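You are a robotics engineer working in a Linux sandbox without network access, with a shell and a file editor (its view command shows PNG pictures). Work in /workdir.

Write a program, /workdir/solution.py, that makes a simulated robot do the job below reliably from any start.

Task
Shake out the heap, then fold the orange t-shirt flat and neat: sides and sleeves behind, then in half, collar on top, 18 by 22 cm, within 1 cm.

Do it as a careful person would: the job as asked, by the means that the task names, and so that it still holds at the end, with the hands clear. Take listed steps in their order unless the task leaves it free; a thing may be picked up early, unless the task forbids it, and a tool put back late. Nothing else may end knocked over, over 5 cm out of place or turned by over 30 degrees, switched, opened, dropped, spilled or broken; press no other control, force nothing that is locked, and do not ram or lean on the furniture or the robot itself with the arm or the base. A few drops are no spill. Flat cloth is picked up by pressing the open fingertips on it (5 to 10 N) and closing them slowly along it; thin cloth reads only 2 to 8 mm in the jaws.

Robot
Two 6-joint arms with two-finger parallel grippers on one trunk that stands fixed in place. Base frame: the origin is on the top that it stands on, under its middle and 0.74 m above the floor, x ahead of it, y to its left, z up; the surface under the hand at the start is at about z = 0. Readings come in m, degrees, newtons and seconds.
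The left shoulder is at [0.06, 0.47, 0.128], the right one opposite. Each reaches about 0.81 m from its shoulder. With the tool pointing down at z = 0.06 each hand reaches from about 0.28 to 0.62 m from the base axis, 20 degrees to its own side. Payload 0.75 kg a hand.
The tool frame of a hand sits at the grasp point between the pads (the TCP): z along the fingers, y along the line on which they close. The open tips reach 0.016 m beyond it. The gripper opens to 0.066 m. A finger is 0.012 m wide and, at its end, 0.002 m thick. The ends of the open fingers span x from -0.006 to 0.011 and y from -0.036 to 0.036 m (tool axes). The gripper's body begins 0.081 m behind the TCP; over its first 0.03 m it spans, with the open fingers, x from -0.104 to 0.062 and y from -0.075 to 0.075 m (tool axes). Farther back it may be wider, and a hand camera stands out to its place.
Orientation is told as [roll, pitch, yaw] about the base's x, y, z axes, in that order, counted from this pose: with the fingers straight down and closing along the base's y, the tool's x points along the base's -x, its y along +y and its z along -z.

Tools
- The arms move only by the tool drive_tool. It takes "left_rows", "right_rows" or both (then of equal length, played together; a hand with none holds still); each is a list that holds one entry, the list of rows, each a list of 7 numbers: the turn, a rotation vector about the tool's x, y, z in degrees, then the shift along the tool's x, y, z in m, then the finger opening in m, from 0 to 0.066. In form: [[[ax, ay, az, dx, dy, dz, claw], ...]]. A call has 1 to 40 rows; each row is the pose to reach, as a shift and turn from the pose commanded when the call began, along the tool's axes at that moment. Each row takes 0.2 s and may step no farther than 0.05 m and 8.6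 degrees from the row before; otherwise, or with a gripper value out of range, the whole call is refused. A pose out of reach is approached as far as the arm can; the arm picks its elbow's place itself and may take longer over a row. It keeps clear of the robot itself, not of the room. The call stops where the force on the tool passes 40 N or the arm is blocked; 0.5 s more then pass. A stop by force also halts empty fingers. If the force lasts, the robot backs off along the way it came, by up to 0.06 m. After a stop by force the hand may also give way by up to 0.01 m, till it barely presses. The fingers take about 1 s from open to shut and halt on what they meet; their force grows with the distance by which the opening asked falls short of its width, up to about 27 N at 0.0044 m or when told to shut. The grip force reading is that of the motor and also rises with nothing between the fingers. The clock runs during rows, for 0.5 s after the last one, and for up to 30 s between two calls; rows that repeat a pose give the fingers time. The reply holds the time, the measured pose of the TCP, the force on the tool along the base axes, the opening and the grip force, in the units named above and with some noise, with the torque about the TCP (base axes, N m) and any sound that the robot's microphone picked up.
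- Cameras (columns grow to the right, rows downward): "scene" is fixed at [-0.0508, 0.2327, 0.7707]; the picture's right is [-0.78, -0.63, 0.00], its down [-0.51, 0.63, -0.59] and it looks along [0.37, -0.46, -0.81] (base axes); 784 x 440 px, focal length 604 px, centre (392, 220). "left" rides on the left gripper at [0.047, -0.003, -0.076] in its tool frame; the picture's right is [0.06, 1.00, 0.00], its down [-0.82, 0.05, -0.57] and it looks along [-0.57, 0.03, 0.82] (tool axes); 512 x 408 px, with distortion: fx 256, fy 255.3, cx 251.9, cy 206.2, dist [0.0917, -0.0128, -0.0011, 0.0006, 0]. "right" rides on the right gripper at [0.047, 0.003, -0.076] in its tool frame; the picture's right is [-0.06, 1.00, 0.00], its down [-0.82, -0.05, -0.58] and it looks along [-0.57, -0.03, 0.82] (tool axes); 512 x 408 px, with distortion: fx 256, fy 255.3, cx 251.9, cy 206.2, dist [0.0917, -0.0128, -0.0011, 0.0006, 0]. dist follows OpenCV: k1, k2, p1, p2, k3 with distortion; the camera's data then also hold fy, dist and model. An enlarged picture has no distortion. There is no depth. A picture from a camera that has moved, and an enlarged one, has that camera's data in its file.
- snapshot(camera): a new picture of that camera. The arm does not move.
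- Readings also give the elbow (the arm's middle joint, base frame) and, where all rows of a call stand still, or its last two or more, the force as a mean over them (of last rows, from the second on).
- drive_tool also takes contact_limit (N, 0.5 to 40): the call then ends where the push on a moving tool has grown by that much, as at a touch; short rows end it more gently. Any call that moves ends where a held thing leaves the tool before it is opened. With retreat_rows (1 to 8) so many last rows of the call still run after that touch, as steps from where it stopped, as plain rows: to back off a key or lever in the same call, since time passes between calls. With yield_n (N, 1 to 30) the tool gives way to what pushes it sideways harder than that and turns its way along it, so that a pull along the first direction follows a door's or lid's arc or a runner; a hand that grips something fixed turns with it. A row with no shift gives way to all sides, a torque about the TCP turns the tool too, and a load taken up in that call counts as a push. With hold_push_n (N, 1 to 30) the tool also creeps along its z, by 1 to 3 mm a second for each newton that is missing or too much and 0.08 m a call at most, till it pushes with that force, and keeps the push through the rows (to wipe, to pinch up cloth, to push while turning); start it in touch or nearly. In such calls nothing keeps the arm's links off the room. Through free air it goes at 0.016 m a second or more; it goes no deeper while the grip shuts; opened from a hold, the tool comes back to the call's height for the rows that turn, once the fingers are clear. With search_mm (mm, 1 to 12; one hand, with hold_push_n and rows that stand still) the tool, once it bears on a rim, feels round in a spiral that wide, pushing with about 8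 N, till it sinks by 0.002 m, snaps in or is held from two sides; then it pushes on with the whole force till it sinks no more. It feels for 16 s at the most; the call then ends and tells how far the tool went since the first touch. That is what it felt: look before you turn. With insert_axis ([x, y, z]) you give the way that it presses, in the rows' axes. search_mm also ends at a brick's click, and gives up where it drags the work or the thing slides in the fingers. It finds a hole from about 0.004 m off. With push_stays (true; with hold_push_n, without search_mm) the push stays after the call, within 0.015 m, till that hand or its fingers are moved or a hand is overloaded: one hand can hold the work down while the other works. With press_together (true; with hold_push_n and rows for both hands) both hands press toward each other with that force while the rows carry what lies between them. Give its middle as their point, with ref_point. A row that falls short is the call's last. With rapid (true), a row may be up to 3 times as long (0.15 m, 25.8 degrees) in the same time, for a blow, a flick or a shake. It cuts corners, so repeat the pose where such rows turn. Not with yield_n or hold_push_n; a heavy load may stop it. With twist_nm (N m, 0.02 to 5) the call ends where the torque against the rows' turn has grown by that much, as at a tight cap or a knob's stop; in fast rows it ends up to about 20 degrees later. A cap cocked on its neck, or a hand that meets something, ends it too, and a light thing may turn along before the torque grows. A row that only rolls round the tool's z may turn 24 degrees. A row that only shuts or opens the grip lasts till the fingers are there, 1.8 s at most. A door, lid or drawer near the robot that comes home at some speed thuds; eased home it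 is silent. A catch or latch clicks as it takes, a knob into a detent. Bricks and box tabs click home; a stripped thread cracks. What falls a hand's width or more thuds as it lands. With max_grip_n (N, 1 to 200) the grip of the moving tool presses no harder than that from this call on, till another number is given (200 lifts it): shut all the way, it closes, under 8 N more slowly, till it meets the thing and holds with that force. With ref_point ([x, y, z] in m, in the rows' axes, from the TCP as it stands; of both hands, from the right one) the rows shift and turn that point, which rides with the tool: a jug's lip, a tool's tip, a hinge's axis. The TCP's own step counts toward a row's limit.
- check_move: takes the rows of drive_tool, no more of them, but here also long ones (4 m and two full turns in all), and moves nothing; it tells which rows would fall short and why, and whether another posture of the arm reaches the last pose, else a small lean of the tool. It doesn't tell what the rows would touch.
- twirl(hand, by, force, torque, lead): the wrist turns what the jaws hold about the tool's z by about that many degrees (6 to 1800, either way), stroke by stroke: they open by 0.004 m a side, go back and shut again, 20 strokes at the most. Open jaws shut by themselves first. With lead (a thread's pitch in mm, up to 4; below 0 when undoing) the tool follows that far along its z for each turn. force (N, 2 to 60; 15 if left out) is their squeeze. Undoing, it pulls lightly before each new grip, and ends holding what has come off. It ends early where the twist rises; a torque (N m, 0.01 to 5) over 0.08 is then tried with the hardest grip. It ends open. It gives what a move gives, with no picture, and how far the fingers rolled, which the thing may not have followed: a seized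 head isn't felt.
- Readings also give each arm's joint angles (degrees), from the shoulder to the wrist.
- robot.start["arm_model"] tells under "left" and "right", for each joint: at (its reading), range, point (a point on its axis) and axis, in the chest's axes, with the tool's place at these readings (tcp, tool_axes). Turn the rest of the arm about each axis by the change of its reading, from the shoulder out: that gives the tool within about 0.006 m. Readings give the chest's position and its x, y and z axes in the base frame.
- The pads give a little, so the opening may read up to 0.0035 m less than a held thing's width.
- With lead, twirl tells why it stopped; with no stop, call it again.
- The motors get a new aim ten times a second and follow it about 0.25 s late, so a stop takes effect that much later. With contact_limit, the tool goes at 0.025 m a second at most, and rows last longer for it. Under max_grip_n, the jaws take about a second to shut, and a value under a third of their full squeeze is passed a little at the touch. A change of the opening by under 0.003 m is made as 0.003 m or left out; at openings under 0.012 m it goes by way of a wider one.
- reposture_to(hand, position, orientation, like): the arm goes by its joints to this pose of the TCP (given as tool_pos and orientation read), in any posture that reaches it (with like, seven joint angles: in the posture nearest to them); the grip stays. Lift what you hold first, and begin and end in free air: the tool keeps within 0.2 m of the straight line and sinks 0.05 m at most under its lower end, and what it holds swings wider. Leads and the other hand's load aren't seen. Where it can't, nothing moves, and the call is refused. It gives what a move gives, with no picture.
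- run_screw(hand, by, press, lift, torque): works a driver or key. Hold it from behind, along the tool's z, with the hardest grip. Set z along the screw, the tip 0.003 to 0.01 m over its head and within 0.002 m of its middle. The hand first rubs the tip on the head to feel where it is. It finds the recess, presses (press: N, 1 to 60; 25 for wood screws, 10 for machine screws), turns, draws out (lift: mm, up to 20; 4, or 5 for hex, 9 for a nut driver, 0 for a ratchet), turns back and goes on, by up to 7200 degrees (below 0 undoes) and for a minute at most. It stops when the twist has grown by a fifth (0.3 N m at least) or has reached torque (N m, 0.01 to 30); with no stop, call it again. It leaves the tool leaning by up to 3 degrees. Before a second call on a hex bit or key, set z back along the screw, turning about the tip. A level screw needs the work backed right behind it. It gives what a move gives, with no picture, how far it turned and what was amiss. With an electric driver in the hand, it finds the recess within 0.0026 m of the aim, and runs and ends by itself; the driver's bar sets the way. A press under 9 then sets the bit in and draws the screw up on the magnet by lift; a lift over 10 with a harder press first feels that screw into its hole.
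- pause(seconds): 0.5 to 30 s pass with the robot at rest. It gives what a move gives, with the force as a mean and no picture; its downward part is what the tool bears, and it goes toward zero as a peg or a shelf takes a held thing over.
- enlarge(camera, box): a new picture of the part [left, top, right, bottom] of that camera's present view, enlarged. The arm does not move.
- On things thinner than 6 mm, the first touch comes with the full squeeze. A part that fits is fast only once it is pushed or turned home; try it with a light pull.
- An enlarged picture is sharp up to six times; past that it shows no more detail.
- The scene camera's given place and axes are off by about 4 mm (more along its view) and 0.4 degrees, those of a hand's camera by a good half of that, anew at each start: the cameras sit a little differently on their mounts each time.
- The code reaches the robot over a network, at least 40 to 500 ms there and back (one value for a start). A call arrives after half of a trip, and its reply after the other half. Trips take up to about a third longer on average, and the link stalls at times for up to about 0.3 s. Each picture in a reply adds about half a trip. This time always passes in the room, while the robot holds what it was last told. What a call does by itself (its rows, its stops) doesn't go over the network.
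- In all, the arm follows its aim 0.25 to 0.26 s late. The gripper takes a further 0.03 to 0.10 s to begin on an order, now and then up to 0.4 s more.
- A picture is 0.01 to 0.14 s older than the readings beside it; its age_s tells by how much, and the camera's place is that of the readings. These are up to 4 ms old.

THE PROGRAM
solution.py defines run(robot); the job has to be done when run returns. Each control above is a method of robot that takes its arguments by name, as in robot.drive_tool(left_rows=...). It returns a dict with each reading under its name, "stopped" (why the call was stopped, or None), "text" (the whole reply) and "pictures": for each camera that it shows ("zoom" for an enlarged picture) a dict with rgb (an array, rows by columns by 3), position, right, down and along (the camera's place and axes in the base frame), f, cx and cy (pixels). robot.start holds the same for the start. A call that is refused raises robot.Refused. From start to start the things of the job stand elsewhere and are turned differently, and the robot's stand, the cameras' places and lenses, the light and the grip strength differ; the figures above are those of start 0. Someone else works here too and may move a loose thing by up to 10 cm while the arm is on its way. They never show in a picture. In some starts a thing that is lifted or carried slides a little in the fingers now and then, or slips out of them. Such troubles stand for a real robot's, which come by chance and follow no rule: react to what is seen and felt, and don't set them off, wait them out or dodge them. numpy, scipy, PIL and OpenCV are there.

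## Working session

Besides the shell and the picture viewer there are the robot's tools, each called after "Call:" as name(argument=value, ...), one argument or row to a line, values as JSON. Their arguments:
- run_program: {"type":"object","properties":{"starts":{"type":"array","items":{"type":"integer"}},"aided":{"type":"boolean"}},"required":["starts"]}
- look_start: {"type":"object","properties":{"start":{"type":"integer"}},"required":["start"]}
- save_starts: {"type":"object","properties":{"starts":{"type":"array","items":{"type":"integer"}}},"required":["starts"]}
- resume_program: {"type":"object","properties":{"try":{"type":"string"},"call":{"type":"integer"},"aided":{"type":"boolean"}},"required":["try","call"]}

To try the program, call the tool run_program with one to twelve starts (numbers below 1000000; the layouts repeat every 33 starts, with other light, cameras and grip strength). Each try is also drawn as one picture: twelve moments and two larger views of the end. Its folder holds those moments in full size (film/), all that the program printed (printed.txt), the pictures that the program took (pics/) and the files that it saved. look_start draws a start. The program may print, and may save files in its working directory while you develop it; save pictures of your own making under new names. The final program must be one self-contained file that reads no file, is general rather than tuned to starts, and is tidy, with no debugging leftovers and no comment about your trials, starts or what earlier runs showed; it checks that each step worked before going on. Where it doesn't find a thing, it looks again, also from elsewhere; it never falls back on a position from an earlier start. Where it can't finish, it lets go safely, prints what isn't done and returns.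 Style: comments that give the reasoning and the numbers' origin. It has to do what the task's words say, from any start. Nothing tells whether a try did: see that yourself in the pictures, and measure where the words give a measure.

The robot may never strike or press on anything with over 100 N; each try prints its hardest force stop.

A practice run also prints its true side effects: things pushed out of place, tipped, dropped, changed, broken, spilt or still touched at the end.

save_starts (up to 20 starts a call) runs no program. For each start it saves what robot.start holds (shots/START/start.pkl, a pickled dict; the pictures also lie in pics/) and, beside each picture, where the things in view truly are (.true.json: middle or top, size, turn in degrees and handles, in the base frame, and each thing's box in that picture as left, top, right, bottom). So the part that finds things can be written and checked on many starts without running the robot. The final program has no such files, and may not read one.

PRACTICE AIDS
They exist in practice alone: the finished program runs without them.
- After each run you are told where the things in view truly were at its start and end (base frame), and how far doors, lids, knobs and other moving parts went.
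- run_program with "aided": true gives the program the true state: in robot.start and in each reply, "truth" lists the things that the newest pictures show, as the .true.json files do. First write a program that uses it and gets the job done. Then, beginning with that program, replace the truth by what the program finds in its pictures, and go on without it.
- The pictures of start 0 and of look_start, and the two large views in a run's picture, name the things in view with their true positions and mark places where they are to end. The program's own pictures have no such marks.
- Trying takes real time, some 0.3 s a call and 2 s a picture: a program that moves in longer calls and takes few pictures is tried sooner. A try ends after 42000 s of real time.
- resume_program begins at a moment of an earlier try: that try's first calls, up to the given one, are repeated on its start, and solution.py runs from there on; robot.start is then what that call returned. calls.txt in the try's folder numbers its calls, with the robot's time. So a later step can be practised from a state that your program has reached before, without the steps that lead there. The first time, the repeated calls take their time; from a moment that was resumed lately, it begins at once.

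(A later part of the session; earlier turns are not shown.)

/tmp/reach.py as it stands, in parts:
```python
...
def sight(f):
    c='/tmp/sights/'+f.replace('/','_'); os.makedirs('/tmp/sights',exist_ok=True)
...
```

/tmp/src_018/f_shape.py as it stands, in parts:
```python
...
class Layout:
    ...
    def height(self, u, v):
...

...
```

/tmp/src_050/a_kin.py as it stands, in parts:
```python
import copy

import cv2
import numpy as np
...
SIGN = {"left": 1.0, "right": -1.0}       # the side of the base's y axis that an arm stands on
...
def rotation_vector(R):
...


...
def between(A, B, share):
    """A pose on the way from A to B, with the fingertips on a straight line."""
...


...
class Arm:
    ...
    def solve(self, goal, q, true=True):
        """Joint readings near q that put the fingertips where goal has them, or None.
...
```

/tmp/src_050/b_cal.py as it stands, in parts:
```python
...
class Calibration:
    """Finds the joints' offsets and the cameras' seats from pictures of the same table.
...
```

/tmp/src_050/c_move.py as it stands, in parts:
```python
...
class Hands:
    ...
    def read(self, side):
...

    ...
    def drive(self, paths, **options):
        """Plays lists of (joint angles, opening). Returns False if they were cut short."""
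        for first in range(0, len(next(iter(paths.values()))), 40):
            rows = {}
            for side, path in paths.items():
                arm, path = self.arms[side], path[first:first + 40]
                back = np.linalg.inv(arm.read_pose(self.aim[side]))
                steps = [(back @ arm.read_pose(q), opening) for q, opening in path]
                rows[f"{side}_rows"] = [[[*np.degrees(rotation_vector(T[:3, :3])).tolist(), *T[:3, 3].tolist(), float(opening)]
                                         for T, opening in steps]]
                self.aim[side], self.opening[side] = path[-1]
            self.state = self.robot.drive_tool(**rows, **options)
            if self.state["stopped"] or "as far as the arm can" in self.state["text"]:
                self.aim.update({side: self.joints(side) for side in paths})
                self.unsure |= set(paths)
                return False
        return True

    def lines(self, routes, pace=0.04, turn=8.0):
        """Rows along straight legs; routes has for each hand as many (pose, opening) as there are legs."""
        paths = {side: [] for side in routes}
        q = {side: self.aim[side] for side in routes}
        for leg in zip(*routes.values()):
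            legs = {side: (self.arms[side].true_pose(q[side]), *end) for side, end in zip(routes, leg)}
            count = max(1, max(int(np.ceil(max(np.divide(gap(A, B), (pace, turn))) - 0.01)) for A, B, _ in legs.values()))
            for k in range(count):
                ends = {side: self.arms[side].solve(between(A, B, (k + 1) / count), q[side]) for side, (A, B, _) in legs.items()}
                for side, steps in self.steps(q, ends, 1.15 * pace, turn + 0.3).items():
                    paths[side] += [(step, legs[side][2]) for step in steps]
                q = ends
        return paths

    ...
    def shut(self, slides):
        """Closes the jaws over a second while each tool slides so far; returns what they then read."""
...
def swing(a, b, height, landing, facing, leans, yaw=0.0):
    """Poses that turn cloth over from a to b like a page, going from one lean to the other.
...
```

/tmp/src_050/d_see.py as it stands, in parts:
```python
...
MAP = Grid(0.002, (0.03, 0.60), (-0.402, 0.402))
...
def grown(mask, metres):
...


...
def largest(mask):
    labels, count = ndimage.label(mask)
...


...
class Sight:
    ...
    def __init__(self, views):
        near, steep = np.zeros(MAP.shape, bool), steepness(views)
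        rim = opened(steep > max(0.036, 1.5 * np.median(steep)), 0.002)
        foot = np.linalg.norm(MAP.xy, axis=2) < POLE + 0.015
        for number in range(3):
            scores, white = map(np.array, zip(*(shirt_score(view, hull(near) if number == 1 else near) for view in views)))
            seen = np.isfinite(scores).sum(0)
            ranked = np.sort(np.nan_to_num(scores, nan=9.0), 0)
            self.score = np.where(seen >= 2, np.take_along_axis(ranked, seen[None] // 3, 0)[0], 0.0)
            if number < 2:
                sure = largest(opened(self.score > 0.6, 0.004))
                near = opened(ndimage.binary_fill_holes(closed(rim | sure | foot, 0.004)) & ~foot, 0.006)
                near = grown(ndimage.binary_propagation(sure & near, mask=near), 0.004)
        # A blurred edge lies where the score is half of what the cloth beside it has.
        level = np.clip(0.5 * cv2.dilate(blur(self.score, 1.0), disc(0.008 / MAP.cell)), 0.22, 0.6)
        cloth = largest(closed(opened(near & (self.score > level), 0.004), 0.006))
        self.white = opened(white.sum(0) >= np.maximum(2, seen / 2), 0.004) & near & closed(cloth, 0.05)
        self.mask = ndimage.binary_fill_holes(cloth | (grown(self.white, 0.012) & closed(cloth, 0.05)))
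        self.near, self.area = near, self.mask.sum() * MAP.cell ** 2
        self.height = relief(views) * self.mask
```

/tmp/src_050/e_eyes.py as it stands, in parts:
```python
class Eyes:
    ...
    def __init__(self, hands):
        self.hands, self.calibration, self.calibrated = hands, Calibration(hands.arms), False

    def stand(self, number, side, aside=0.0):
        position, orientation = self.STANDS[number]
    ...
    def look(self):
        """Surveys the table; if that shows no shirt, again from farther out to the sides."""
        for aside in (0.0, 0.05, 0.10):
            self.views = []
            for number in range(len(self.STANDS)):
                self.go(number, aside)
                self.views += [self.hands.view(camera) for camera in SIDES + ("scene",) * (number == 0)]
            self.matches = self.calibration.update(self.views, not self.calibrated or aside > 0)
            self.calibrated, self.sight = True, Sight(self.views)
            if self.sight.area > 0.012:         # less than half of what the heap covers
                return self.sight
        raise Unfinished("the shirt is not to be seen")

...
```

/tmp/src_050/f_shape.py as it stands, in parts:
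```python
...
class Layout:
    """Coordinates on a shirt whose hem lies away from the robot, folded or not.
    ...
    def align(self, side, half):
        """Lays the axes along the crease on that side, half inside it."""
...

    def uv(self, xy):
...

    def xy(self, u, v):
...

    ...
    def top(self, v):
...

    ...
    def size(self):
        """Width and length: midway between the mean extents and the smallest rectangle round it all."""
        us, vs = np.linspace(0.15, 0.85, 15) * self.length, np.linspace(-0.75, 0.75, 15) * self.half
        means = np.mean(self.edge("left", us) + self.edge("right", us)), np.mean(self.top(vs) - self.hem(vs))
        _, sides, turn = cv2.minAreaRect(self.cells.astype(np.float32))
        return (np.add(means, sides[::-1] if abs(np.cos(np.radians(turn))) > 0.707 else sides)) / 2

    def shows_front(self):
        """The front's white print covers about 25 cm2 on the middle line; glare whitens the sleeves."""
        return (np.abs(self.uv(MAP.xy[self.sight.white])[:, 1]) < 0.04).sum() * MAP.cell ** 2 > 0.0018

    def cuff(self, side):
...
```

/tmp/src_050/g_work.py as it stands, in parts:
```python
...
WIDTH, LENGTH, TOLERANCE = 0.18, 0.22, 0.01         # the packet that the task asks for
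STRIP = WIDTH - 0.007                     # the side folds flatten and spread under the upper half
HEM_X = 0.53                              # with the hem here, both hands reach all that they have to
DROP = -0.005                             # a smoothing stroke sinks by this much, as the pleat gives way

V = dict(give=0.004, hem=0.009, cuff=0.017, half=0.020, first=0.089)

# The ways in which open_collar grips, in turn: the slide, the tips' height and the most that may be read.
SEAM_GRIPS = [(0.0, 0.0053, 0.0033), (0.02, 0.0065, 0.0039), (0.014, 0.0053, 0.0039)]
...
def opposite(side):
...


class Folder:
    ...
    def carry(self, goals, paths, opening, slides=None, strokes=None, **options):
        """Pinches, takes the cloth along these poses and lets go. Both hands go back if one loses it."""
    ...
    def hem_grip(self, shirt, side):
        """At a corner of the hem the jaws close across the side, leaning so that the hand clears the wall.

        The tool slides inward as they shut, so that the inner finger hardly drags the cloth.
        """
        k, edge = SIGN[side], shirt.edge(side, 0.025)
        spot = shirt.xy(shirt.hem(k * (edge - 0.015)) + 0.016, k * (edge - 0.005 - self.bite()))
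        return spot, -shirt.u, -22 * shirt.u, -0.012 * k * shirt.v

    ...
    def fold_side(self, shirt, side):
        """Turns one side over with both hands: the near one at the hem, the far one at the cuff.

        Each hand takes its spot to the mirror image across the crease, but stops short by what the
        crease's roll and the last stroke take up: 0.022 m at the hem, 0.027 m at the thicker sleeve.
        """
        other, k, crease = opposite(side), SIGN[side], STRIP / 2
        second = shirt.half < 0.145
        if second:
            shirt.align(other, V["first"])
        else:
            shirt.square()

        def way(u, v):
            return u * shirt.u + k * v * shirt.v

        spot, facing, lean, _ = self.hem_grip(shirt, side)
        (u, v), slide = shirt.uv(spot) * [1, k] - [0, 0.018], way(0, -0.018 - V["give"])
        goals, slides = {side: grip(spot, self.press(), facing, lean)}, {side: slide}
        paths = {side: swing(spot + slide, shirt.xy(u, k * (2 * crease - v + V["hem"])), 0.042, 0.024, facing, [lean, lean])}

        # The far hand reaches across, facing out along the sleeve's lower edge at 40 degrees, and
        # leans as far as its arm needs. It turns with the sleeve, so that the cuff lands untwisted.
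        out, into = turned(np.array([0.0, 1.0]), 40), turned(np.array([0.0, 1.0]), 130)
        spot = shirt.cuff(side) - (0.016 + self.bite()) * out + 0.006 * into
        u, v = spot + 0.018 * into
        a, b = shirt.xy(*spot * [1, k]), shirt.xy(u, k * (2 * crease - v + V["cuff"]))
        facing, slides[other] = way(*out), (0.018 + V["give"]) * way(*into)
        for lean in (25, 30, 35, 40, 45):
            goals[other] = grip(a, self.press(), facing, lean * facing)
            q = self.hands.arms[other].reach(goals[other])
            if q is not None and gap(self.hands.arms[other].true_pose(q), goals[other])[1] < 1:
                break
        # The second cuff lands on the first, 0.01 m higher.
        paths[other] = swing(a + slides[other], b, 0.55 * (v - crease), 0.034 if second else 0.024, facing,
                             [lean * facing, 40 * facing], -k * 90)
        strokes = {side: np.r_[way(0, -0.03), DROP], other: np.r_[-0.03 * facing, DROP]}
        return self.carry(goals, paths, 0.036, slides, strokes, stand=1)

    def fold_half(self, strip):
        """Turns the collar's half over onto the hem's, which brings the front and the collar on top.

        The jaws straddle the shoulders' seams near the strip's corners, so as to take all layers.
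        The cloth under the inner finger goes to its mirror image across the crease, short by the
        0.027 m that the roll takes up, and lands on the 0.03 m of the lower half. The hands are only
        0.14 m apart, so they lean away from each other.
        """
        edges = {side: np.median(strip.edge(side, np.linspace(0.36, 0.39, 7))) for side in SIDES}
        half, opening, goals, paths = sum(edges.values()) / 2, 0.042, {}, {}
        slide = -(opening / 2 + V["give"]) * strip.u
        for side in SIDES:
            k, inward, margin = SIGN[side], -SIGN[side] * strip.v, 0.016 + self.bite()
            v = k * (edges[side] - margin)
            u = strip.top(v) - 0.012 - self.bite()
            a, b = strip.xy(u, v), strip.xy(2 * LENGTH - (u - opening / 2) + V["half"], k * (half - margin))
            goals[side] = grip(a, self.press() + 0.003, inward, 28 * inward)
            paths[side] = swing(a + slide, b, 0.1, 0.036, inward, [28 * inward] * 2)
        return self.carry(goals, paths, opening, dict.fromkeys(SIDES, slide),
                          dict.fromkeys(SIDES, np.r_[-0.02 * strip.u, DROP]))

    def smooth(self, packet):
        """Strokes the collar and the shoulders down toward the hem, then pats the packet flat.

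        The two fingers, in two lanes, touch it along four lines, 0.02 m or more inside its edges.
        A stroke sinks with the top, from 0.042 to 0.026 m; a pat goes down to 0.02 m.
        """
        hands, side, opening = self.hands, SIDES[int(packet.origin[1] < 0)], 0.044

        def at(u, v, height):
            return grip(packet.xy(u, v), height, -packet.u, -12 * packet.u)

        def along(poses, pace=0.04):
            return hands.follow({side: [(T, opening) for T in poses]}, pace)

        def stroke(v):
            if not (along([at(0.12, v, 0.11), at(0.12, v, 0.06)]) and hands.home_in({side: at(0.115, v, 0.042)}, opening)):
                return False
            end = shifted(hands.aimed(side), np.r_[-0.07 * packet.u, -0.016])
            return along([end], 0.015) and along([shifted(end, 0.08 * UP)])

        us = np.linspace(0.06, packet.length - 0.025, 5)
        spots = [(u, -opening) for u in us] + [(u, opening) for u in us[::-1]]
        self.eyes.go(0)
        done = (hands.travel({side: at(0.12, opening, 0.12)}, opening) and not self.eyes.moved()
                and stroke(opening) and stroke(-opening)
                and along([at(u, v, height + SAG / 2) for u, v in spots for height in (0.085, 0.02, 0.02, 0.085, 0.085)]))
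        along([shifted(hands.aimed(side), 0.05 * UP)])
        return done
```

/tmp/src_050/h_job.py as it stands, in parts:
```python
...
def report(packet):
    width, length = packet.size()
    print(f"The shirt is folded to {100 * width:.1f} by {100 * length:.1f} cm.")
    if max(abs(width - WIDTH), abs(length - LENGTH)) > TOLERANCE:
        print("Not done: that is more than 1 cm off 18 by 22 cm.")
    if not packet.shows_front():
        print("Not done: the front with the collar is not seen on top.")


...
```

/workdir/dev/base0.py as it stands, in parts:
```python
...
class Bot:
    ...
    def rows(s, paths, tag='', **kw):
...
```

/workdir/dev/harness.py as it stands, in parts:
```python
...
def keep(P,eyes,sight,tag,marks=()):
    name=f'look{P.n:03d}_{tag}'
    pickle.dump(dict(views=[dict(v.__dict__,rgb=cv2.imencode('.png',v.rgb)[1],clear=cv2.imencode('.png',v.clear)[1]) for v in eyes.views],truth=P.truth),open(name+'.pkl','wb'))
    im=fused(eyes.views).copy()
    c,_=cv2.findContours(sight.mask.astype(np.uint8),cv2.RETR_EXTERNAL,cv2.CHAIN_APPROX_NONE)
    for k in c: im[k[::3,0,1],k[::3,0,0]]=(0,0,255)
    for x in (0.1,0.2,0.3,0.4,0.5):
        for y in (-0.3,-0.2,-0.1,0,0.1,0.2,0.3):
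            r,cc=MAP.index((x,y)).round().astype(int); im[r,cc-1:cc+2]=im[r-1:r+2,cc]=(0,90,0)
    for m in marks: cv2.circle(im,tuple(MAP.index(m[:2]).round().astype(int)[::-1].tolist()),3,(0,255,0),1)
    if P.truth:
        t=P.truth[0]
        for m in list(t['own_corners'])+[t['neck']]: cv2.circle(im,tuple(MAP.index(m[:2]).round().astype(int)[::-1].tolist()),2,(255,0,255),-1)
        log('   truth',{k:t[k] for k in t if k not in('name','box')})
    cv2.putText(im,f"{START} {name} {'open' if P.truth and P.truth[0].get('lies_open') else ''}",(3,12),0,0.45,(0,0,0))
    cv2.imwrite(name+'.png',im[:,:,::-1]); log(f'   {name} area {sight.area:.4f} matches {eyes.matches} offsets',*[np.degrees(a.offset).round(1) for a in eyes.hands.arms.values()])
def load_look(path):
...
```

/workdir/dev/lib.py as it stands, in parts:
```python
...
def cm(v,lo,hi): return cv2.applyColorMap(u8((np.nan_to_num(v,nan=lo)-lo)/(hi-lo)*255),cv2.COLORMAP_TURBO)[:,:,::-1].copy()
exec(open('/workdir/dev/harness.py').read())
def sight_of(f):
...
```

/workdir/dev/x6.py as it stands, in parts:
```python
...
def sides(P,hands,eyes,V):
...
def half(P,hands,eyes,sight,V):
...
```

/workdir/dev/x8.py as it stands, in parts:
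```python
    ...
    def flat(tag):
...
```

```bash
cd /workdir; grep -ho 'matches [0-9]*' runs/0{46,50}_start*/log.txt | awk '{print $2}' | sort -n | awk '{a[NR]=$1} END{print NR,a[1],a[2],a[int(NR/10)],a[int(NR/2)],a[NR]}'; grep -n 'copy\b' src/*.py | cut -c1-90; python3 -m pyflakes --version; 
python3 - <<'E'
import re
def sub(path,old,new,count=1):
    s=open(path).read(); assert s.count(old)==count,(path,old,s.count(old)); open(path,'w').write(s.replace(old,new))
sub('src/a_kin.py','import copy\n\nimport cv2','''"""Shakes out a heaped t-shirt with two arms and folds it to 18 by 22 cm, collar on top.

Before each step the hands' cameras and the scene camera map the table, and the shirt's outline
and height on that map decide what comes next. So a step that missed is seen, and made again:

1. Lift the shirt by its sleeves, shake it and lay it face down, hem away from the robot.
2. Turn back the shoulders, spread the sleeves and draw the body smooth.
3. Fold each side, with its sleeve, onto the back.
4. Fold the collar's half onto the hem's, which brings the front on top.
5. Stroke and pat the packet flat, take the hands away and measure it.

Lengths are in metres and places in the base frame.
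"""

import cv2''')
sub('src/d_see.py','        self.near, self.area = near, self.mask.sum() * MAP.cell ** 2\n','        self.steep, self.area = steep, self.mask.sum() * MAP.cell ** 2\n')
sub('src/f_shape.py','''        """The front's white print covers about 25 cm2 on the middle line; glare whitens the sleeves."""
        return (np.abs(self.uv(MAP.xy[self.sight.white])[:, 1]) < 0.04).sum() * MAP.cell ** 2 > 0.0018
''','''        """The print on the chest is a white patch of some 50 cm2. Its rim is sharp, whereas glare fades out."""
        u, v = np.moveaxis(self.uv(MAP.xy), -1, 0)
        patch = largest(self.sight.white & (np.abs(v) < 0.04) & (u > 0.11))
        rim = grown(patch, 0.004) & ~patch
        return patch.sum() * MAP.cell ** 2 > 0.0018 and np.percentile(self.sight.steep[rim], 75) > 0.065
''')
sub('src/f_shape.py','''        """Width and length: midway between the mean extents and the smallest rectangle round it all."""
        us, vs = np.linspace(0.15, 0.85, 15) * self.length, np.linspace(-0.75, 0.75, 15) * self.half
''','''        """Width and length: midway between the mean extents and the smallest rectangle round it all.

        The length is taken beside the print, which notches the outline where it runs over the crease.
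        """
        us, vs = np.linspace(0.15, 0.85, 15) * self.length, np.outer([-1, 1], np.linspace(0.45, 0.8, 7)) * self.half
''')
g='src/g_work.py'
sub(g,'''STRIP = WIDTH - 0.007                     # the side folds flatten and spread under the upper half
''','''STRIP = WIDTH - 0.007                     # the side folds flatten and spread under the upper half
SMOOTH_STRIP = 0.421                      # its mean length from hem to shoulders when it has no slack
''')
sub(g,'''
V = dict(give=0.004, hem=0.009, cuff=0.017, half=0.020, first=0.089)
''','''GIVE = 0.004                              # the soft joints fall this far short in a slide along the table

# A crease is a roll that takes up cloth, the more the thicker it is, and a last stroke draws on it
# too. So a hand stops this far short of its spot's mirror image across the crease.
SHORT = {"hem": 0.009, "cuff": 0.017, "collar": 0.013}
''')
sub(g,'''        The tool slides inward as they shut, so that the inner finger hardly drags the cloth.
''','''        Returns spot, facing, lean and slide: the tool slides inward as the jaws shut, so that the
        outer finger does most of the gathering.
''')
sub(g,'''        Each hand takes its spot to the mirror image across the crease, but stops short by what the
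        crease's roll and the last stroke take up: 0.022 m at the hem, 0.027 m at the thicker sleeve.
        """''','''        The tools slide inward by half the opening as the jaws shut. Thus the inner fingers stay and
        drag nothing, and the cloth under them goes to its mirror image across the crease. The second
        crease is measured from the first, so that an error in that one is made up for.
        """''')
sub(g,'''        other, k, crease = opposite(side), SIGN[side], STRIP / 2
        second = shirt.half < 0.145
        if second:
            shirt.align(other, V["first"])''','''        other, k, crease, opening = opposite(side), SIGN[side], STRIP / 2, 0.036
        second = shirt.half < 0.145
        if second:
            shirt.align(other, crease + 0.0025)     # the first crease's roll bulges out by that much''')
sub(g,'''- [0, 0.018], way(0, -0.018 - V["give"])''','''- [0, opening / 2], way(0, -opening / 2 - GIVE)''')
sub(g,'''        paths = {side: swing(spot + slide, shirt.xy(u, k * (2 * crease - v + V["hem"])), 0.042, 0.024, facing, [lean, lean])}
''','''        target = shirt.xy(u, k * (2 * crease - v + SHORT["hem"]))
        paths = {side: swing(spot + slide, target, 0.042, 0.024, facing, [lean, lean])}
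''')
sub(g,'spot + 0.018 * into','spot + opening / 2 * into')
sub(g,'V["cuff"]','SHORT["cuff"]')
sub(g,'(0.018 + V["give"]) * way(*into)','(opening / 2 + GIVE) * way(*into)')
sub(g,'return self.carry(goals, paths, 0.036, slides, strokes, stand=1)','return self.carry(goals, paths, opening, slides, strokes, stand=1)')
sub(g,'''        The cloth under the inner finger goes to its mirror image across the crease, short by the
        0.027 m that the roll takes up, and lands on the 0.03 m of the lower half. The hands are only
        0.14 m apart, so they lean away from each other.
''','''        The cloth under the inner finger goes to its mirror image across the crease, and farther by
        any slack, which the swing draws out. It lands on the 0.03 m of the lower half. The hands are
        only 0.14 m apart, so they lean away from each other.
''')
sub(g,'''        slide = -(opening / 2 + V["give"]) * strip.u
''','''        slide = -(opening / 2 + GIVE) * strip.u
        slack = np.clip(SMOOTH_STRIP - strip.top(np.linspace(-0.07, 0.07, 15)).mean(), -0.01, 0.02)
''')
sub(g,'''            a, b = strip.xy(u, v), strip.xy(2 * LENGTH - (u - opening / 2) + V["half"], k * (half - margin))
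''','''            mirrored = 2 * LENGTH - (u - opening / 2 + slack) + SHORT["collar"]
            a, b = strip.xy(u, v), strip.xy(mirrored, k * (half - margin))
''')
sub(g,'''        A stroke sinks with the top, from 0.042 to 0.026 m; a pat goes down to 0.02 m.
''','''        A stroke sinks with the top, from 0.042 to 0.026 m; a pat goes down to 0.02 m. Pats on the
        crease's roll spread it by a few millimetres, so it gets them only if the packet is short.
''')
sub(g,'''        us = np.linspace(0.06, packet.length - 0.025, 5)
''','''        us = np.linspace(0.06, packet.length - (0.025 if packet.size()[1] < LENGTH else 0.06), 5)
''')
sub('src/e_eyes.py','''        """Surveys the table; if that shows no shirt, again from farther out to the sides."""''','''        """Surveys the table; if the views do not tally or show no shirt, again from farther out."""''')
sub('src/e_eyes.py','''            self.matches = self.calibration''','''            matches = self.calibration''')
sub('src/e_eyes.py','''            if self.sight.area > 0.012:         # less than half of what the heap covers
''','''            # Views that tally share hundreds of patches, and the heap covers twice this area.
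            if matches > 40 and self.sight.area > 0.012:
''')
sub('src/e_eyes.py','''self.hands, self.calibration, self.calibrated = hands, Calibration(hands.arms), False
''','''self.hands, self.calibration, self.calibrated = hands, Calibration(hands.arms), False
        self.views, self.sight = [], None       # of the last look
''')
sub('src/h_job.py','''    if not packet.shows_front():''','''    if np.percentile(packet.sight.height[packet.sight.mask], 90) > 0.045:     # the layers make 0.03 m
        print("Not done: it does not lie flat.")
    if not packet.shows_front():''')
sub('dev/harness.py',"matches {eyes.matches} ","")
E
grep -n 'V\[' src/*.py; grep -n '\.near' src/*.py dev/harness.py dev/watch.py; awk 'length>125{print FILENAME": "FNR": "length}' src/*.py
```

```text
231 1028 1241 1850 2686 3857
src/a_kin.py:1:import copy
src/b_cal.py:46:        self.true = self.read.copy()
src/b_cal.py:167:            H = prior.copy()
src/b_cal.py:252:            arm.offset = x[self.FIRST[side]:self.FIRST[side] + 6].copy()
src/g_work.py:47:        goals = {side: hands.nearest(side, T) for side, T in goals.items()}
src/g_work.py:72:        paths = {side: [hands.nearest(side, T) for T in path] for side, path in paths.items()}
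src/g_work.py:74:            hands.nearest(side, shifted(paths[side][-1], stroke))
src/c_move.py: 48: 127
src/c_move.py: 66: 129
python3.13: No module named pyflakes
```

```bash
cd /workdir; sed -i 's/Views that tally share hundreds of patches, and the heap covers twice this area./Views that tally share over a thousand patches, and the heap covers twice this area./; s/if matches > 40 and/if matches > 200 and/' src/e_eyes.py
python3 - <<'E'
def sub(path,old,new,count=1):
    s=open(path).read(); assert s.count(old)==count,(path,old,s.count(old)); open(path,'w').write(s.replace(old,new))
sub('src/c_move.py','''                rows[f"{side}_rows"] = [[[*np.degrees(rotation_vector(T[:3, :3])).tolist(), *T[:3, 3].tolist(), float(opening)]
''','''                rows[f"{side}_rows"] = [[np.r_[np.degrees(rotation_vector(T[:3, :3])), T[:3, 3], opening].tolist()
''')
sub('src/c_move.py','''                ends = {side: self.arms[side].solve(between(A, B, (k + 1) / count), q[side]) for side, (A, B, _) in legs.items()}
''','''                ends = {side: self.arms[side].solve(between(A, B, (k + 1) / count), q[side])
                        for side, (A, B, _) in legs.items()}
''')
E
cat src/*.py > /tmp/final.py; python3 - <<'E'
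import ast,re,collections
s=open('/tmp/final.py').read(); t=ast.parse(s)
names=collections.Counter(re.findall(r'\w+',re.sub(r'#.*','',s)))
for n in ast.walk(t):
    if isinstance(n,(ast.FunctionDef,ast.ClassDef)) and names[n.name]<2: print('unused def',n.name)
    if isinstance(n,ast.Name) and isinstance(n.ctx,ast.Store) and names[n.id]<2: print('unused name',n.id)
    if isinstance(n,ast.Attribute) and isinstance(n.ctx,ast.Store) and names[n.attr]<2: print('unused attr',n.attr)
E
rm -rf /tmp/sights; cat > /tmp/chk.py <<'E'
import sys; sys.path.insert(0,'/workdir/dev')
from lib import *
for f in sorted(glob.glob('runs/050_start*/look*_end.pkl')+glob.glob('runs/046_start*/look*_end.pkl')+glob.glob('runs/050_start105/look*_fail.pkl')):
    L=Layout(sight_of(f)); print(f[5:18],L.shows_front(),L.size(),np.percentile(L.sight.height[L.sight.mask],90).round(3))
E
python3 /tmp/chk.py; python3 dev/dry.py dev/x15.py $(ls runs/050_start96/look*.pkl) | tail -8
```

```text
046_start82/l True [0.19  0.226] 0.042
046_start83/l True [0.177 0.222] 0.042
046_start84/l True [0.173 0.231] 0.042
046_start85/l True [0.183 0.218] 0.038
046_start86/l True [0.179 0.232] 0.034
046_start87/l True [0.187 0.216] 0.038
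046_start88/l True [0.177 0.221] 0.038
046_start89/l True [0.185 0.217] 0.036
046_start90/l True [0.178 0.216] 0.043
046_start91/l True [0.186 0.214] 0.04
046_start92/l True [0.169 0.218] 0.043
046_start93/l True [0.183 0.224] 0.04
050_start100/ True [0.183 0.226] 0.028
050_start101/ True [0.177 0.226] 0.032
050_start102/ True [0.188 0.226] 0.029
050_start103/ True [0.184 0.232] 0.03
050_start104/ True [0.185 0.224] 0.031
050_start105/ False [0.411 0.407] 0.012
050_start106/ True [0.182 0.228] 0.028
050_start94/l True [0.184 0.222] 0.033
050_start95/l True [0.186 0.217] 0.03
050_start96/l True [0.182 0.226] 0.03
050_start97/l True [0.182 0.224] 0.032
050_start99/l True [0.18  0.238] 0.032
STEP smooth half 0.090 len 0.224 crooked 0.002 at [0.541 0.001] turn -2.8 over 0.003 0.001 size [0.182 0.224] white 1605 rect [0.184 0.229]
STEP end half 0.090 len 0.225 crooked 0.002 at [0.542 0.001] turn -3.0 over 0.004 0.001 size [0.182 0.226] white 1542 rect [0.185 0.229]
The shirt is folded to 18.2 by 22.6 cm.
0 ok 1055 3.5
The shirt is folded to 18.2 by 22.6 cm.
3 ok 1055 3.5
The shirt is folded to 18.2 by 22.6 cm.
5 ok 1055 4.1
```

```bash
cd /workdir; cat src/*.py > solution.py; python3 -c "import solution"; cp -r src /tmp/src_051; cp solution.py dev/final_051.py; wc solution.py; grep -nE 'open\(|pickle|truth|start [0-9]|log\(' solution.py | grep -v 'np.log' | head
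```

```text
 1372  9103 70285 solution.py
229:    """log(red / blue): about 0.7 on the wood, 1.2 on the shirt and 0 on the robot."""
673:    # log(green / blue) is 0.33 higher on the shirt, less where glare pales both. In strong light
1282:            step = self.for_open(shirt)
1309:    def for_open(self, shirt):
```

Call:
run_program(
  starts=[32,107,108,109,110,111,112,113,114,115,116,117],
)

```text
start 32: the program ran to its end; ended at 429 s after 277 calls; force stops 0; side effects: none; picture: runs/051_start32/film.png
truly, at the start (base frame, m): orange t-shirt middle [0.277, 0.058, 0.032], its own corners (two of the hem, then the upper outer ends) [[0.199, 0.071, 0.001], [0.271, 0.063, 0.001], [0.304, -0.049, 0.001], [0.24, 0.145, 0.001]], the middle of its top edge [0.354, 0.018, 0.005], 21% lying open
truly, at the end (base frame, m): orange t-shirt middle [0.409, -0.014, 0.013], its own corners (two of the hem, then the upper outer ends) [[0.532, 0.02, 0.016], [0.531, -0.061, 0.015], [0.383, -0.021, 0.011], [0.401, -0.07, 0.014]], the middle of its top edge [0.484, -0.021, 0.006], 29% lying open
The shirt is folded to 18.7 by 22.5 cm.

start 107: the program ran to its end; ended at 410 s after 275 calls; force stops 0; side effects: none; picture: runs/051_start107/film.png
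truly, at the start (base frame, m): orange t-shirt middle [0.336, 0.029, 0.032], its own corners (two of the hem, then the upper outer ends) [[0.257, 0.04, 0.001], [0.33, 0.033, 0.001], [0.365, -0.078, 0.001], [0.297, 0.115, 0.001]], the middle of its top edge [0.413, -0.01, 0.005], 21% lying open
truly, at the end (base frame, m): orange t-shirt middle [0.413, -0.002, 0.012], its own corners (two of the hem, then the upper outer ends) [[0.532, 0.031, 0.016], [0.524, -0.03, 0.015], [0.401, 0.009, 0.012], [0.389, -0.034, 0.015]], the middle of its top edge [0.503, 0.0, 0.006], 28% lying open
The shirt is folded to 18.8 by 22.1 cm.

start 108: the program ran to its end; ended at 420 s after 255 calls; force stops 0; side effects: none; picture: runs/051_start108/film.png
truly, at the start (base frame, m): orange t-shirt middle [0.279, 0.018, 0.032], its own corners (two of the hem, then the upper outer ends) [[0.2, 0.021, 0.001], [0.273, 0.022, 0.001], [0.318, -0.085, 0.001], [0.232, 0.1, 0.001]], the middle of its top edge [0.36, -0.013, 0.005], 21% lying open
truly, at the end (base frame, m): orange t-shirt middle [0.406, -0.005, 0.013], its own corners (two of the hem, then the upper outer ends) [[0.521, 0.028, 0.013], [0.517, -0.015, 0.014], [0.392, 0.025, 0.014], [0.403, -0.055, 0.013]], the middle of its top edge [0.487, -0.001, 0.01], 27% lying open
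The shirt is folded to 18.0 by 22.7 cm.

start 109: the program ran to its end; ended at 470 s after 304 calls; force stops 0; side effects: none; picture: runs/051_start109/film.png
truly, at the start (base frame, m): orange t-shirt middle [0.337, 0.076, 0.032], its own corners (two of the hem, then the upper outer ends) [[0.263, 0.046, 0.001], [0.329, 0.077, 0.001], [0.415, -0.002, 0.001], [0.26, 0.131, 0.001]], the middle of its top edge [0.424, 0.081, 0.005], 21% lying open
truly, at the end (base frame, m): orange t-shirt middle [0.415, -0.007, 0.012], its own corners (two of the hem, then the upper outer ends) [[0.528, 0.011, 0.01], [0.525, -0.039, 0.011], [0.393, -0.018, 0.009], [0.409, -0.022, 0.03]], the middle of its top edge [0.504, -0.001, 0.011], 27% lying open
The shirt is folded to 18.4 by 22.1 cm.

start 110: the program ran to its end; ended at 758 s after 549 calls; force stops 1, the hardest at 44 N; side effects: none; picture: runs/051_start110/film.png
truly, at the start (base frame, m): orange t-shirt middle [0.293, -0.008, 0.032], its own corners (two of the hem, then the upper outer ends) [[0.215, -0.023, 0.001], [0.286, -0.006, 0.001], [0.354, -0.101, 0.001], [0.229, 0.061, 0.001]], the middle of its top edge [0.379, -0.021, 0.005], 21% lying open
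truly, at the end (base frame, m): orange t-shirt middle [0.373, 0.004, 0.006], its own corners (two of the hem, then the upper outer ends) [[0.571, 0.146, 0.009], [0.568, -0.143, 0.002], [0.285, -0.231, 0.004], [0.276, 0.245, 0.001]], the middle of its top edge [0.359, 0.008, 0.002], 71% lying open
Not done: the shirt does not open flat, so it is not folded.

start 111: the program ran to its end; ended at 496 s after 266 calls; force stops 0; side effects: none; picture: runs/051_start111/film.png
truly, at the start (base frame, m): orange t-shirt middle [0.194, -0.088, 0.032], its own corners (two of the hem, then the upper outer ends) [[0.115, -0.089, 0.001], [0.188, -0.084, 0.001], [0.24, -0.189, 0.001], [0.142, -0.009, 0.001]], the middle of its top edge [0.277, -0.114, 0.005], 21% lying open
truly, at the end (base frame, m): orange t-shirt middle [0.409, -0.007, 0.012], its own corners (two of the hem, then the upper outer ends) [[0.52, 0.028, 0.013], [0.521, -0.038, 0.011], [0.399, 0.014, 0.008], [0.41, -0.053, 0.018]], the middle of its top edge [0.485, -0.003, 0.007], 27% lying open
The shirt is folded to 19.0 by 21.2 cm.
Not done: that is more than 1 cm off 18 by 22 cm.

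start 112: the program ran to its end; ended at 392 s after 283 calls; force stops 0; side effects: none; picture: runs/051_start112/film.png
truly, at the start (base frame, m): orange t-shirt middle [0.33, 0.01, 0.032], its own corners (two of the hem, then the upper outer ends) [[0.256, 0.038, 0.001], [0.326, 0.016, 0.001], [0.336, -0.1, 0.001], [0.311, 0.103, 0.001]], the middle of its top edge [0.398, -0.044, 0.005], 21% lying open
truly, at the end (base frame, m): orange t-shirt middle [0.418, -0.003, 0.012], its own corners (two of the hem, then the upper outer ends) [[0.526, 0.031, 0.01], [0.531, -0.029, 0.019], [0.405, 0.025, 0.011], [0.419, -0.049, 0.014]], the middle of its top edge [0.483, -0.012, 0.005], 29% lying open
The shirt is folded to 18.5 by 21.5 cm.

start 113: the program ran to its end; ended at 462 s after 316 calls; force stops 0; side effects: none; picture: runs/051_start113/film.png
truly, at the start (base frame, m): orange t-shirt middle [0.261, -0.063, 0.032], its own corners (two of the hem, then the upper outer ends) [[0.187, -0.035, 0.001], [0.257, -0.057, 0.001], [0.266, -0.173, 0.001], [0.243, 0.03, 0.001]], the middle of its top edge [0.329, -0.118, 0.005], 21% lying open
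truly, at the end (base frame, m): orange t-shirt middle [0.402, -0.013, 0.014], its own corners (two of the hem, then the upper outer ends) [[0.521, 0.017, 0.014], [0.523, -0.055, 0.016], [0.377, -0.003, 0.005], [0.389, -0.052, 0.028]], the middle of its top edge [0.481, -0.016, 0.011], 29% lying open
Not done: the shirt is not folded; the step 'smooth' was as far as it got.

start 114: the program ran to its end; ended at 425 s after 259 calls; force stops 0; side effects: none; picture: runs/051_start114/film.png
truly, at the start (base frame, m): orange t-shirt middle [0.194, 0.081, 0.032], its own corners (two of the hem, then the upper outer ends) [[0.123, 0.045, 0.001], [0.186, 0.081, 0.001], [0.279, 0.01, 0.001], [0.113, 0.129, 0.001]], the middle of its top edge [0.28, 0.094, 0.005], 21% lying open
truly, at the end (base frame, m): orange t-shirt middle [0.409, 0.001, 0.013], its own corners (two of the hem, then the upper outer ends) [[0.522, 0.03, 0.01], [0.526, -0.017, 0.014], [0.384, 0.004, 0.01], [0.389, -0.028, 0.018]], the middle of its top edge [0.492, 0.005, 0.006], 28% lying open
The shirt is folded to 18.5 by 22.5 cm.

start 115: the program ran to its end; ended at 354 s after 255 calls; force stops 0; side effects: none; picture: runs/051_start115/film.png
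truly, at the start (base frame, m): orange t-shirt middle [0.253, 0.056, 0.032], its own corners (two of the hem, then the upper outer ends) [[0.174, 0.051, 0.001], [0.246, 0.06, 0.001], [0.304, -0.042, 0.001], [0.197, 0.132, 0.001]], the middle of its top edge [0.337, 0.035, 0.005], 21% lying open
truly, at the end (base frame, m): orange t-shirt middle [0.421, -0.011, 0.013], its own corners (two of the hem, then the upper outer ends) [[0.533, 0.015, 0.018], [0.539, -0.053, 0.014], [0.406, -0.002, 0.012], [0.42, -0.054, 0.019]], the middle of its top edge [0.503, -0.016, 0.006], 28% lying open
The shirt is folded to 18.4 by 22.1 cm.

start 116: the program ran to its end; ended at 440 s after 255 calls; force stops 0; side effects: none; picture: runs/051_start116/film.png
truly, at the start (base frame, m): orange t-shirt middle [0.304, 0.056, 0.032], its own corners (two of the hem, then the upper outer ends) [[0.226, 0.04, 0.001], [0.297, 0.058, 0.001], [0.367, -0.035, 0.001], [0.238, 0.124, 0.001]], the middle of its top edge [0.39, 0.045, 0.005], 21% lying open
truly, at the end (base frame, m): orange t-shirt middle [0.415, -0.01, 0.013], its own corners (two of the hem, then the upper outer ends) [[0.532, 0.018, 0.012], [0.532, -0.042, 0.017], [0.383, 0.006, 0.015], [0.397, -0.042, 0.016]], the middle of its top edge [0.5, -0.022, 0.006], 27% lying open
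The shirt is folded to 17.6 by 22.5 cm.

start 117: the program ran to its end; ended at 437 s after 278 calls; force stops 0; side effects: none; picture: runs/051_start117/film.png
truly, at the start (base frame, m): orange t-shirt middle [0.234, 0.025, 0.032], its own corners (two of the hem, then the upper outer ends) [[0.155, 0.035, 0.001], [0.228, 0.029, 0.001], [0.264, -0.082, 0.001], [0.194, 0.11, 0.001]], the middle of its top edge [0.312, -0.014, 0.005], 20% lying open
truly, at the end (base frame, m): orange t-shirt middle [0.411, -0.008, 0.013], its own corners (two of the hem, then the upper outer ends) [[0.53, 0.019, 0.011], [0.529, -0.033, 0.017], [0.38, 0.03, 0.009], [0.398, -0.052, 0.018]], the middle of its top edge [0.49, -0.019, 0.006], 27% lying open
The shirt is folded to 17.4 by 22.1 cm.
```

```bash
cd /workdir; ls runs/051_start110 runs/051_start113 | head -30; tail -45 runs/051_start113/calls.txt | cut -c1-160
```

```text
runs/051_start110:
calls.txt
film
film.png
pics
printed.txt
solution.py

runs/051_start113:
calls.txt
film
film.png
pics
printed.txt
solution.py
272 401.3 s drive_tool
273 401.5 s snapshot
274 401.9 s snapshot
275 406.0 s drive_tool
276 406.2 s snapshot
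277 406.5 s snapshot
278 410.3 s drive_tool
279 413.2 s drive_tool
280 413.4 s snapshot
281 414.7 s drive_tool
282 417.6 s drive_tool
283 417.8 s snapshot
284 418.1 s snapshot
285 418.4 s snapshot
286 421.4 s drive_tool
287 421.6 s snapshot
288 421.9 s snapshot
289 423.7 s drive_tool
290 423.9 s snapshot
291 424.2 s snapshot
292 428.2 s drive_tool
293 428.4 s snapshot
294 428.7 s snapshot
295 432.4 s drive_tool
296 435.4 s drive_tool
297 435.6 s snapshot
298 436.9 s drive_tool
299 439.9 s drive_tool
300 440.1 s snapshot
301 440.4 s snapshot
302 440.7 s snapshot
303 443.7 s drive_tool
304 443.9 s snapshot
305 444.2 s snapshot
306 446.0 s drive_tool
307 446.1 s snapshot
308 446.4 s snapshot
309 450.5 s drive_tool
310 450.7 s snapshot
311 451.0 s snapshot
312 454.9 s drive_tool
313 457.8 s drive_tool
314 458.0 s snapshot
315 459.4 s drive_tool
316 462.3 s drive_tool
```

View /workdir/runs/051_start110/film.png

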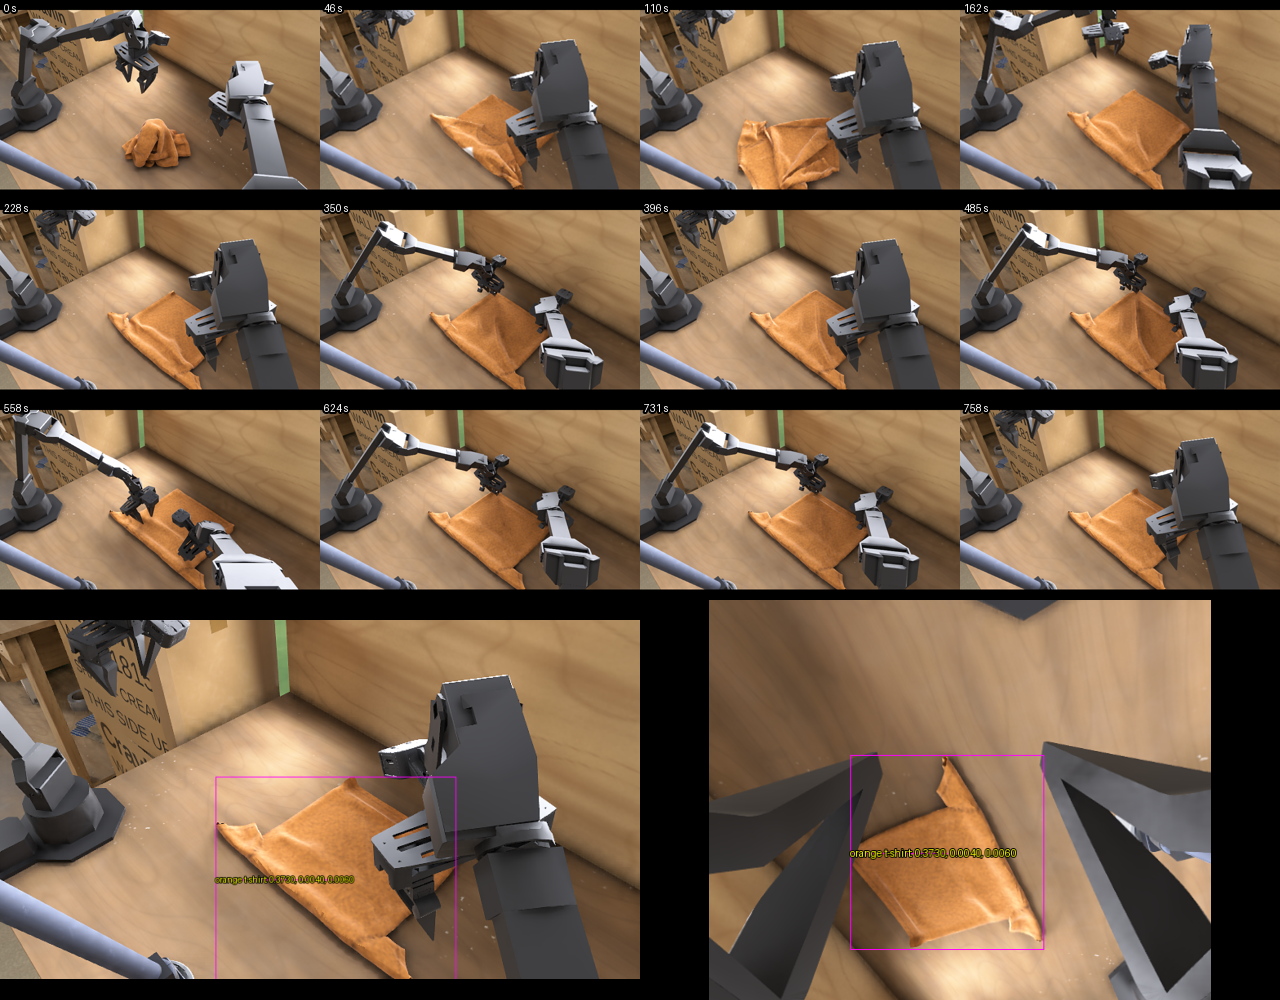

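View /workdir/runs/051_start113/film.png

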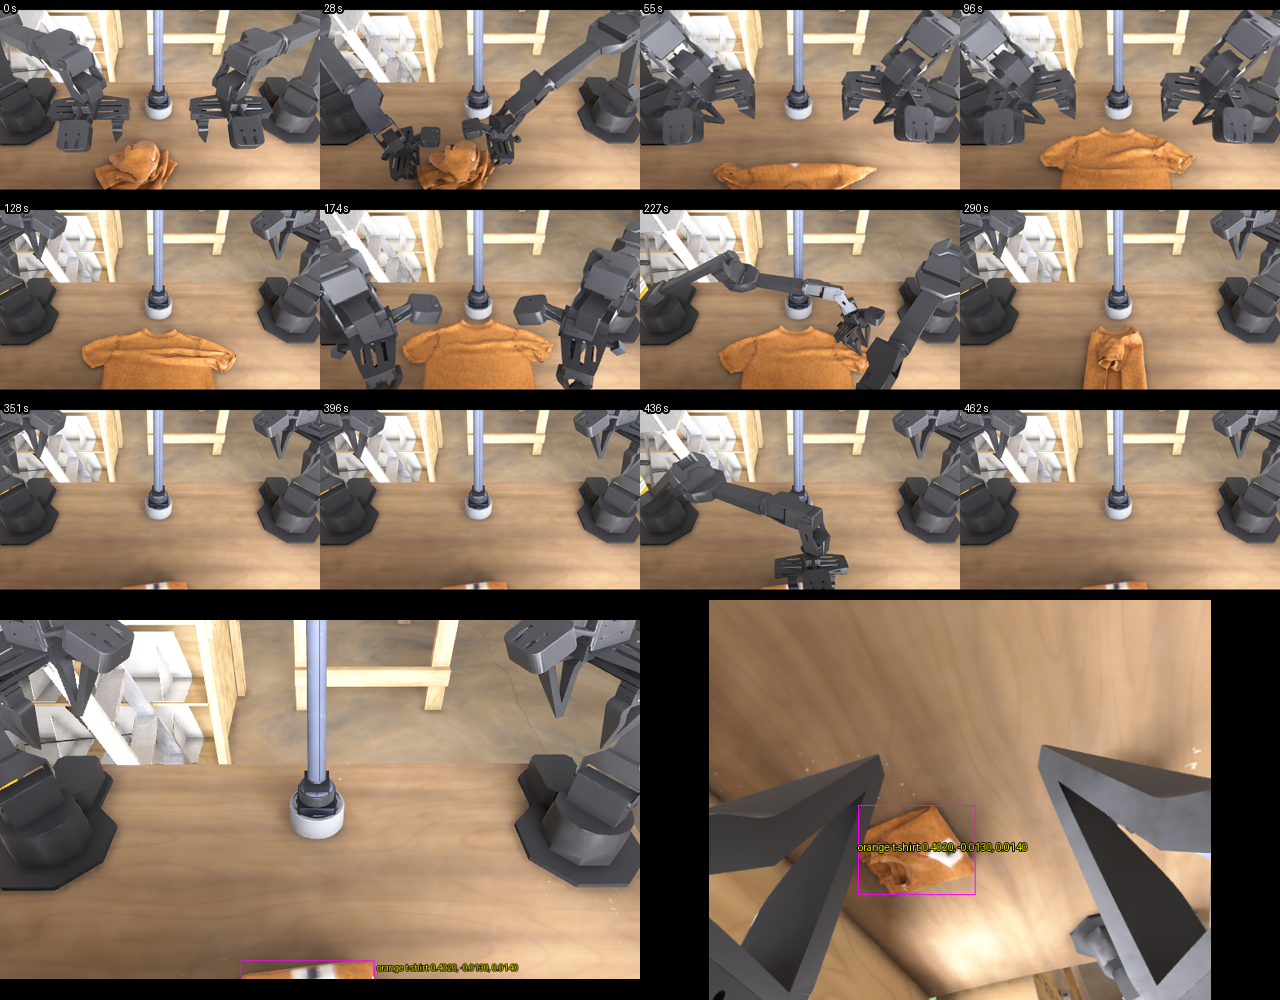

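Call:
save_starts(
  starts=[32,107,108,109,110,111,112,113,114,115,116,117],
)

```text
shots/32: start.pkl, pics/000_scene.true.json, pics/000_right.true.json, pics/000_left.true.json
shots/107: start.pkl, pics/000_scene.true.json, pics/000_right.true.json, pics/000_left.true.json
shots/108: start.pkl, pics/000_scene.true.json, pics/000_right.true.json, pics/000_left.true.json
shots/109: start.pkl, pics/000_scene.true.json, pics/000_right.true.json, pics/000_left.true.json
shots/110: start.pkl, pics/000_scene.true.json, pics/000_right.true.json, pics/000_left.true.json
shots/111: start.pkl, pics/000_scene.true.json, pics/000_right.true.json, pics/000_left.true.json
shots/112: start.pkl, pics/000_scene.true.json, pics/000_right.true.json, pics/000_left.true.json
shots/113: start.pkl, pics/000_scene.true.json, pics/000_right.true.json, pics/000_left.true.json
shots/114: start.pkl, pics/000_scene.true.json, pics/000_right.true.json, pics/000_left.true.json
shots/115: start.pkl, pics/000_scene.true.json, pics/000_right.true.json, pics/000_left.true.json
shots/116: start.pkl, pics/000_scene.true.json, pics/000_right.true.json, pics/000_left.true.json
shots/117: start.pkl, pics/000_scene.true.json, pics/000_right.true.json, pics/000_left.true.json
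```

```bash
cd /workdir; cat runs/051_start110/pics/003_left.json 2>/dev/null | head -c 900; ls runs/051_start110/pics | head -30 | tr '\n' ' '; cat runs/051_start110/printed.txt; cat dev/movedtest.py | head -40
```

```text
000_left.json 000_left.png 000_right.json 000_right.png 000_scene.json 000_scene.png 004_left.json 004_left.png 005_right.json 005_right.png 006_scene.json 006_scene.png 008_left.json 008_left.png 009_right.json 009_right.png 011_left.json 011_left.png 013_right.json 013_right.png 015_left.json 015_left.png 016_right.json 016_right.png 024_scene.json 024_scene.png 034_left.json 034_left.png 035_right.json 035_right.png Not done: the shirt does not open flat, so it is not folded.
import sys; sys.path.insert(0,'/workdir/dev')
from lib import *
import vis
class H: pass
for run in sys.argv[1:]:
    pics=sorted(glob.glob(f'runs/{run}/pics/*scene.png')); ims=[vis.load(p) for p in pics]
    for f in sorted(glob.glob(f'runs/{run}/look*.pkl')):
        vs,_=load_look(f); sc=next(v for v in vs if v.camera=='scene')
        k=int(np.argmin([np.abs(i['rgb'].astype(int)-sc.rgb).mean() for i in ims]))
        if k+1>=len(ims): continue
        e=Eyes.__new__(Eyes); e.views=vs; e.sight=Sight(vs); e.hands=H(); out=[]
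        e.hands.view=lambda c: View('scene',ims[k+1]); t0=time.time(); r=e.moved(); out.append((int(r),e.dbg[0],*np.round(e.dbg[1:],4))); dt=time.time()-t0
        for d in ((0.012,0),(0,0.012),(-0.06,0.07)):
            # the picture as if everything had moved by d
            uv=np.array([(0.1,-0.2,0),(0.1,0.2,0),(0.5,0.2,0),(0.5,-0.2,0)]); M=cv2.getPerspectiveTransform(sc.pixel(uv),sc.pixel(uv+[*d,0]))
            e.hands.view=lambda c: View('scene',dict(ims[k+1],rgb=cv2.warpPerspective(ims[k+1]['rgb'],M,(784,440),borderMode=cv2.BORDER_REPLICATE)))
            r=e.moved(); out.append((int(r),round(e.dbg[1]/e.dbg[2],2)))
        print(run,f.split('look')[-1][:-4].ljust(15),*[' '.join(map(str,o))+' |' for o in out],round(dt,2))
```

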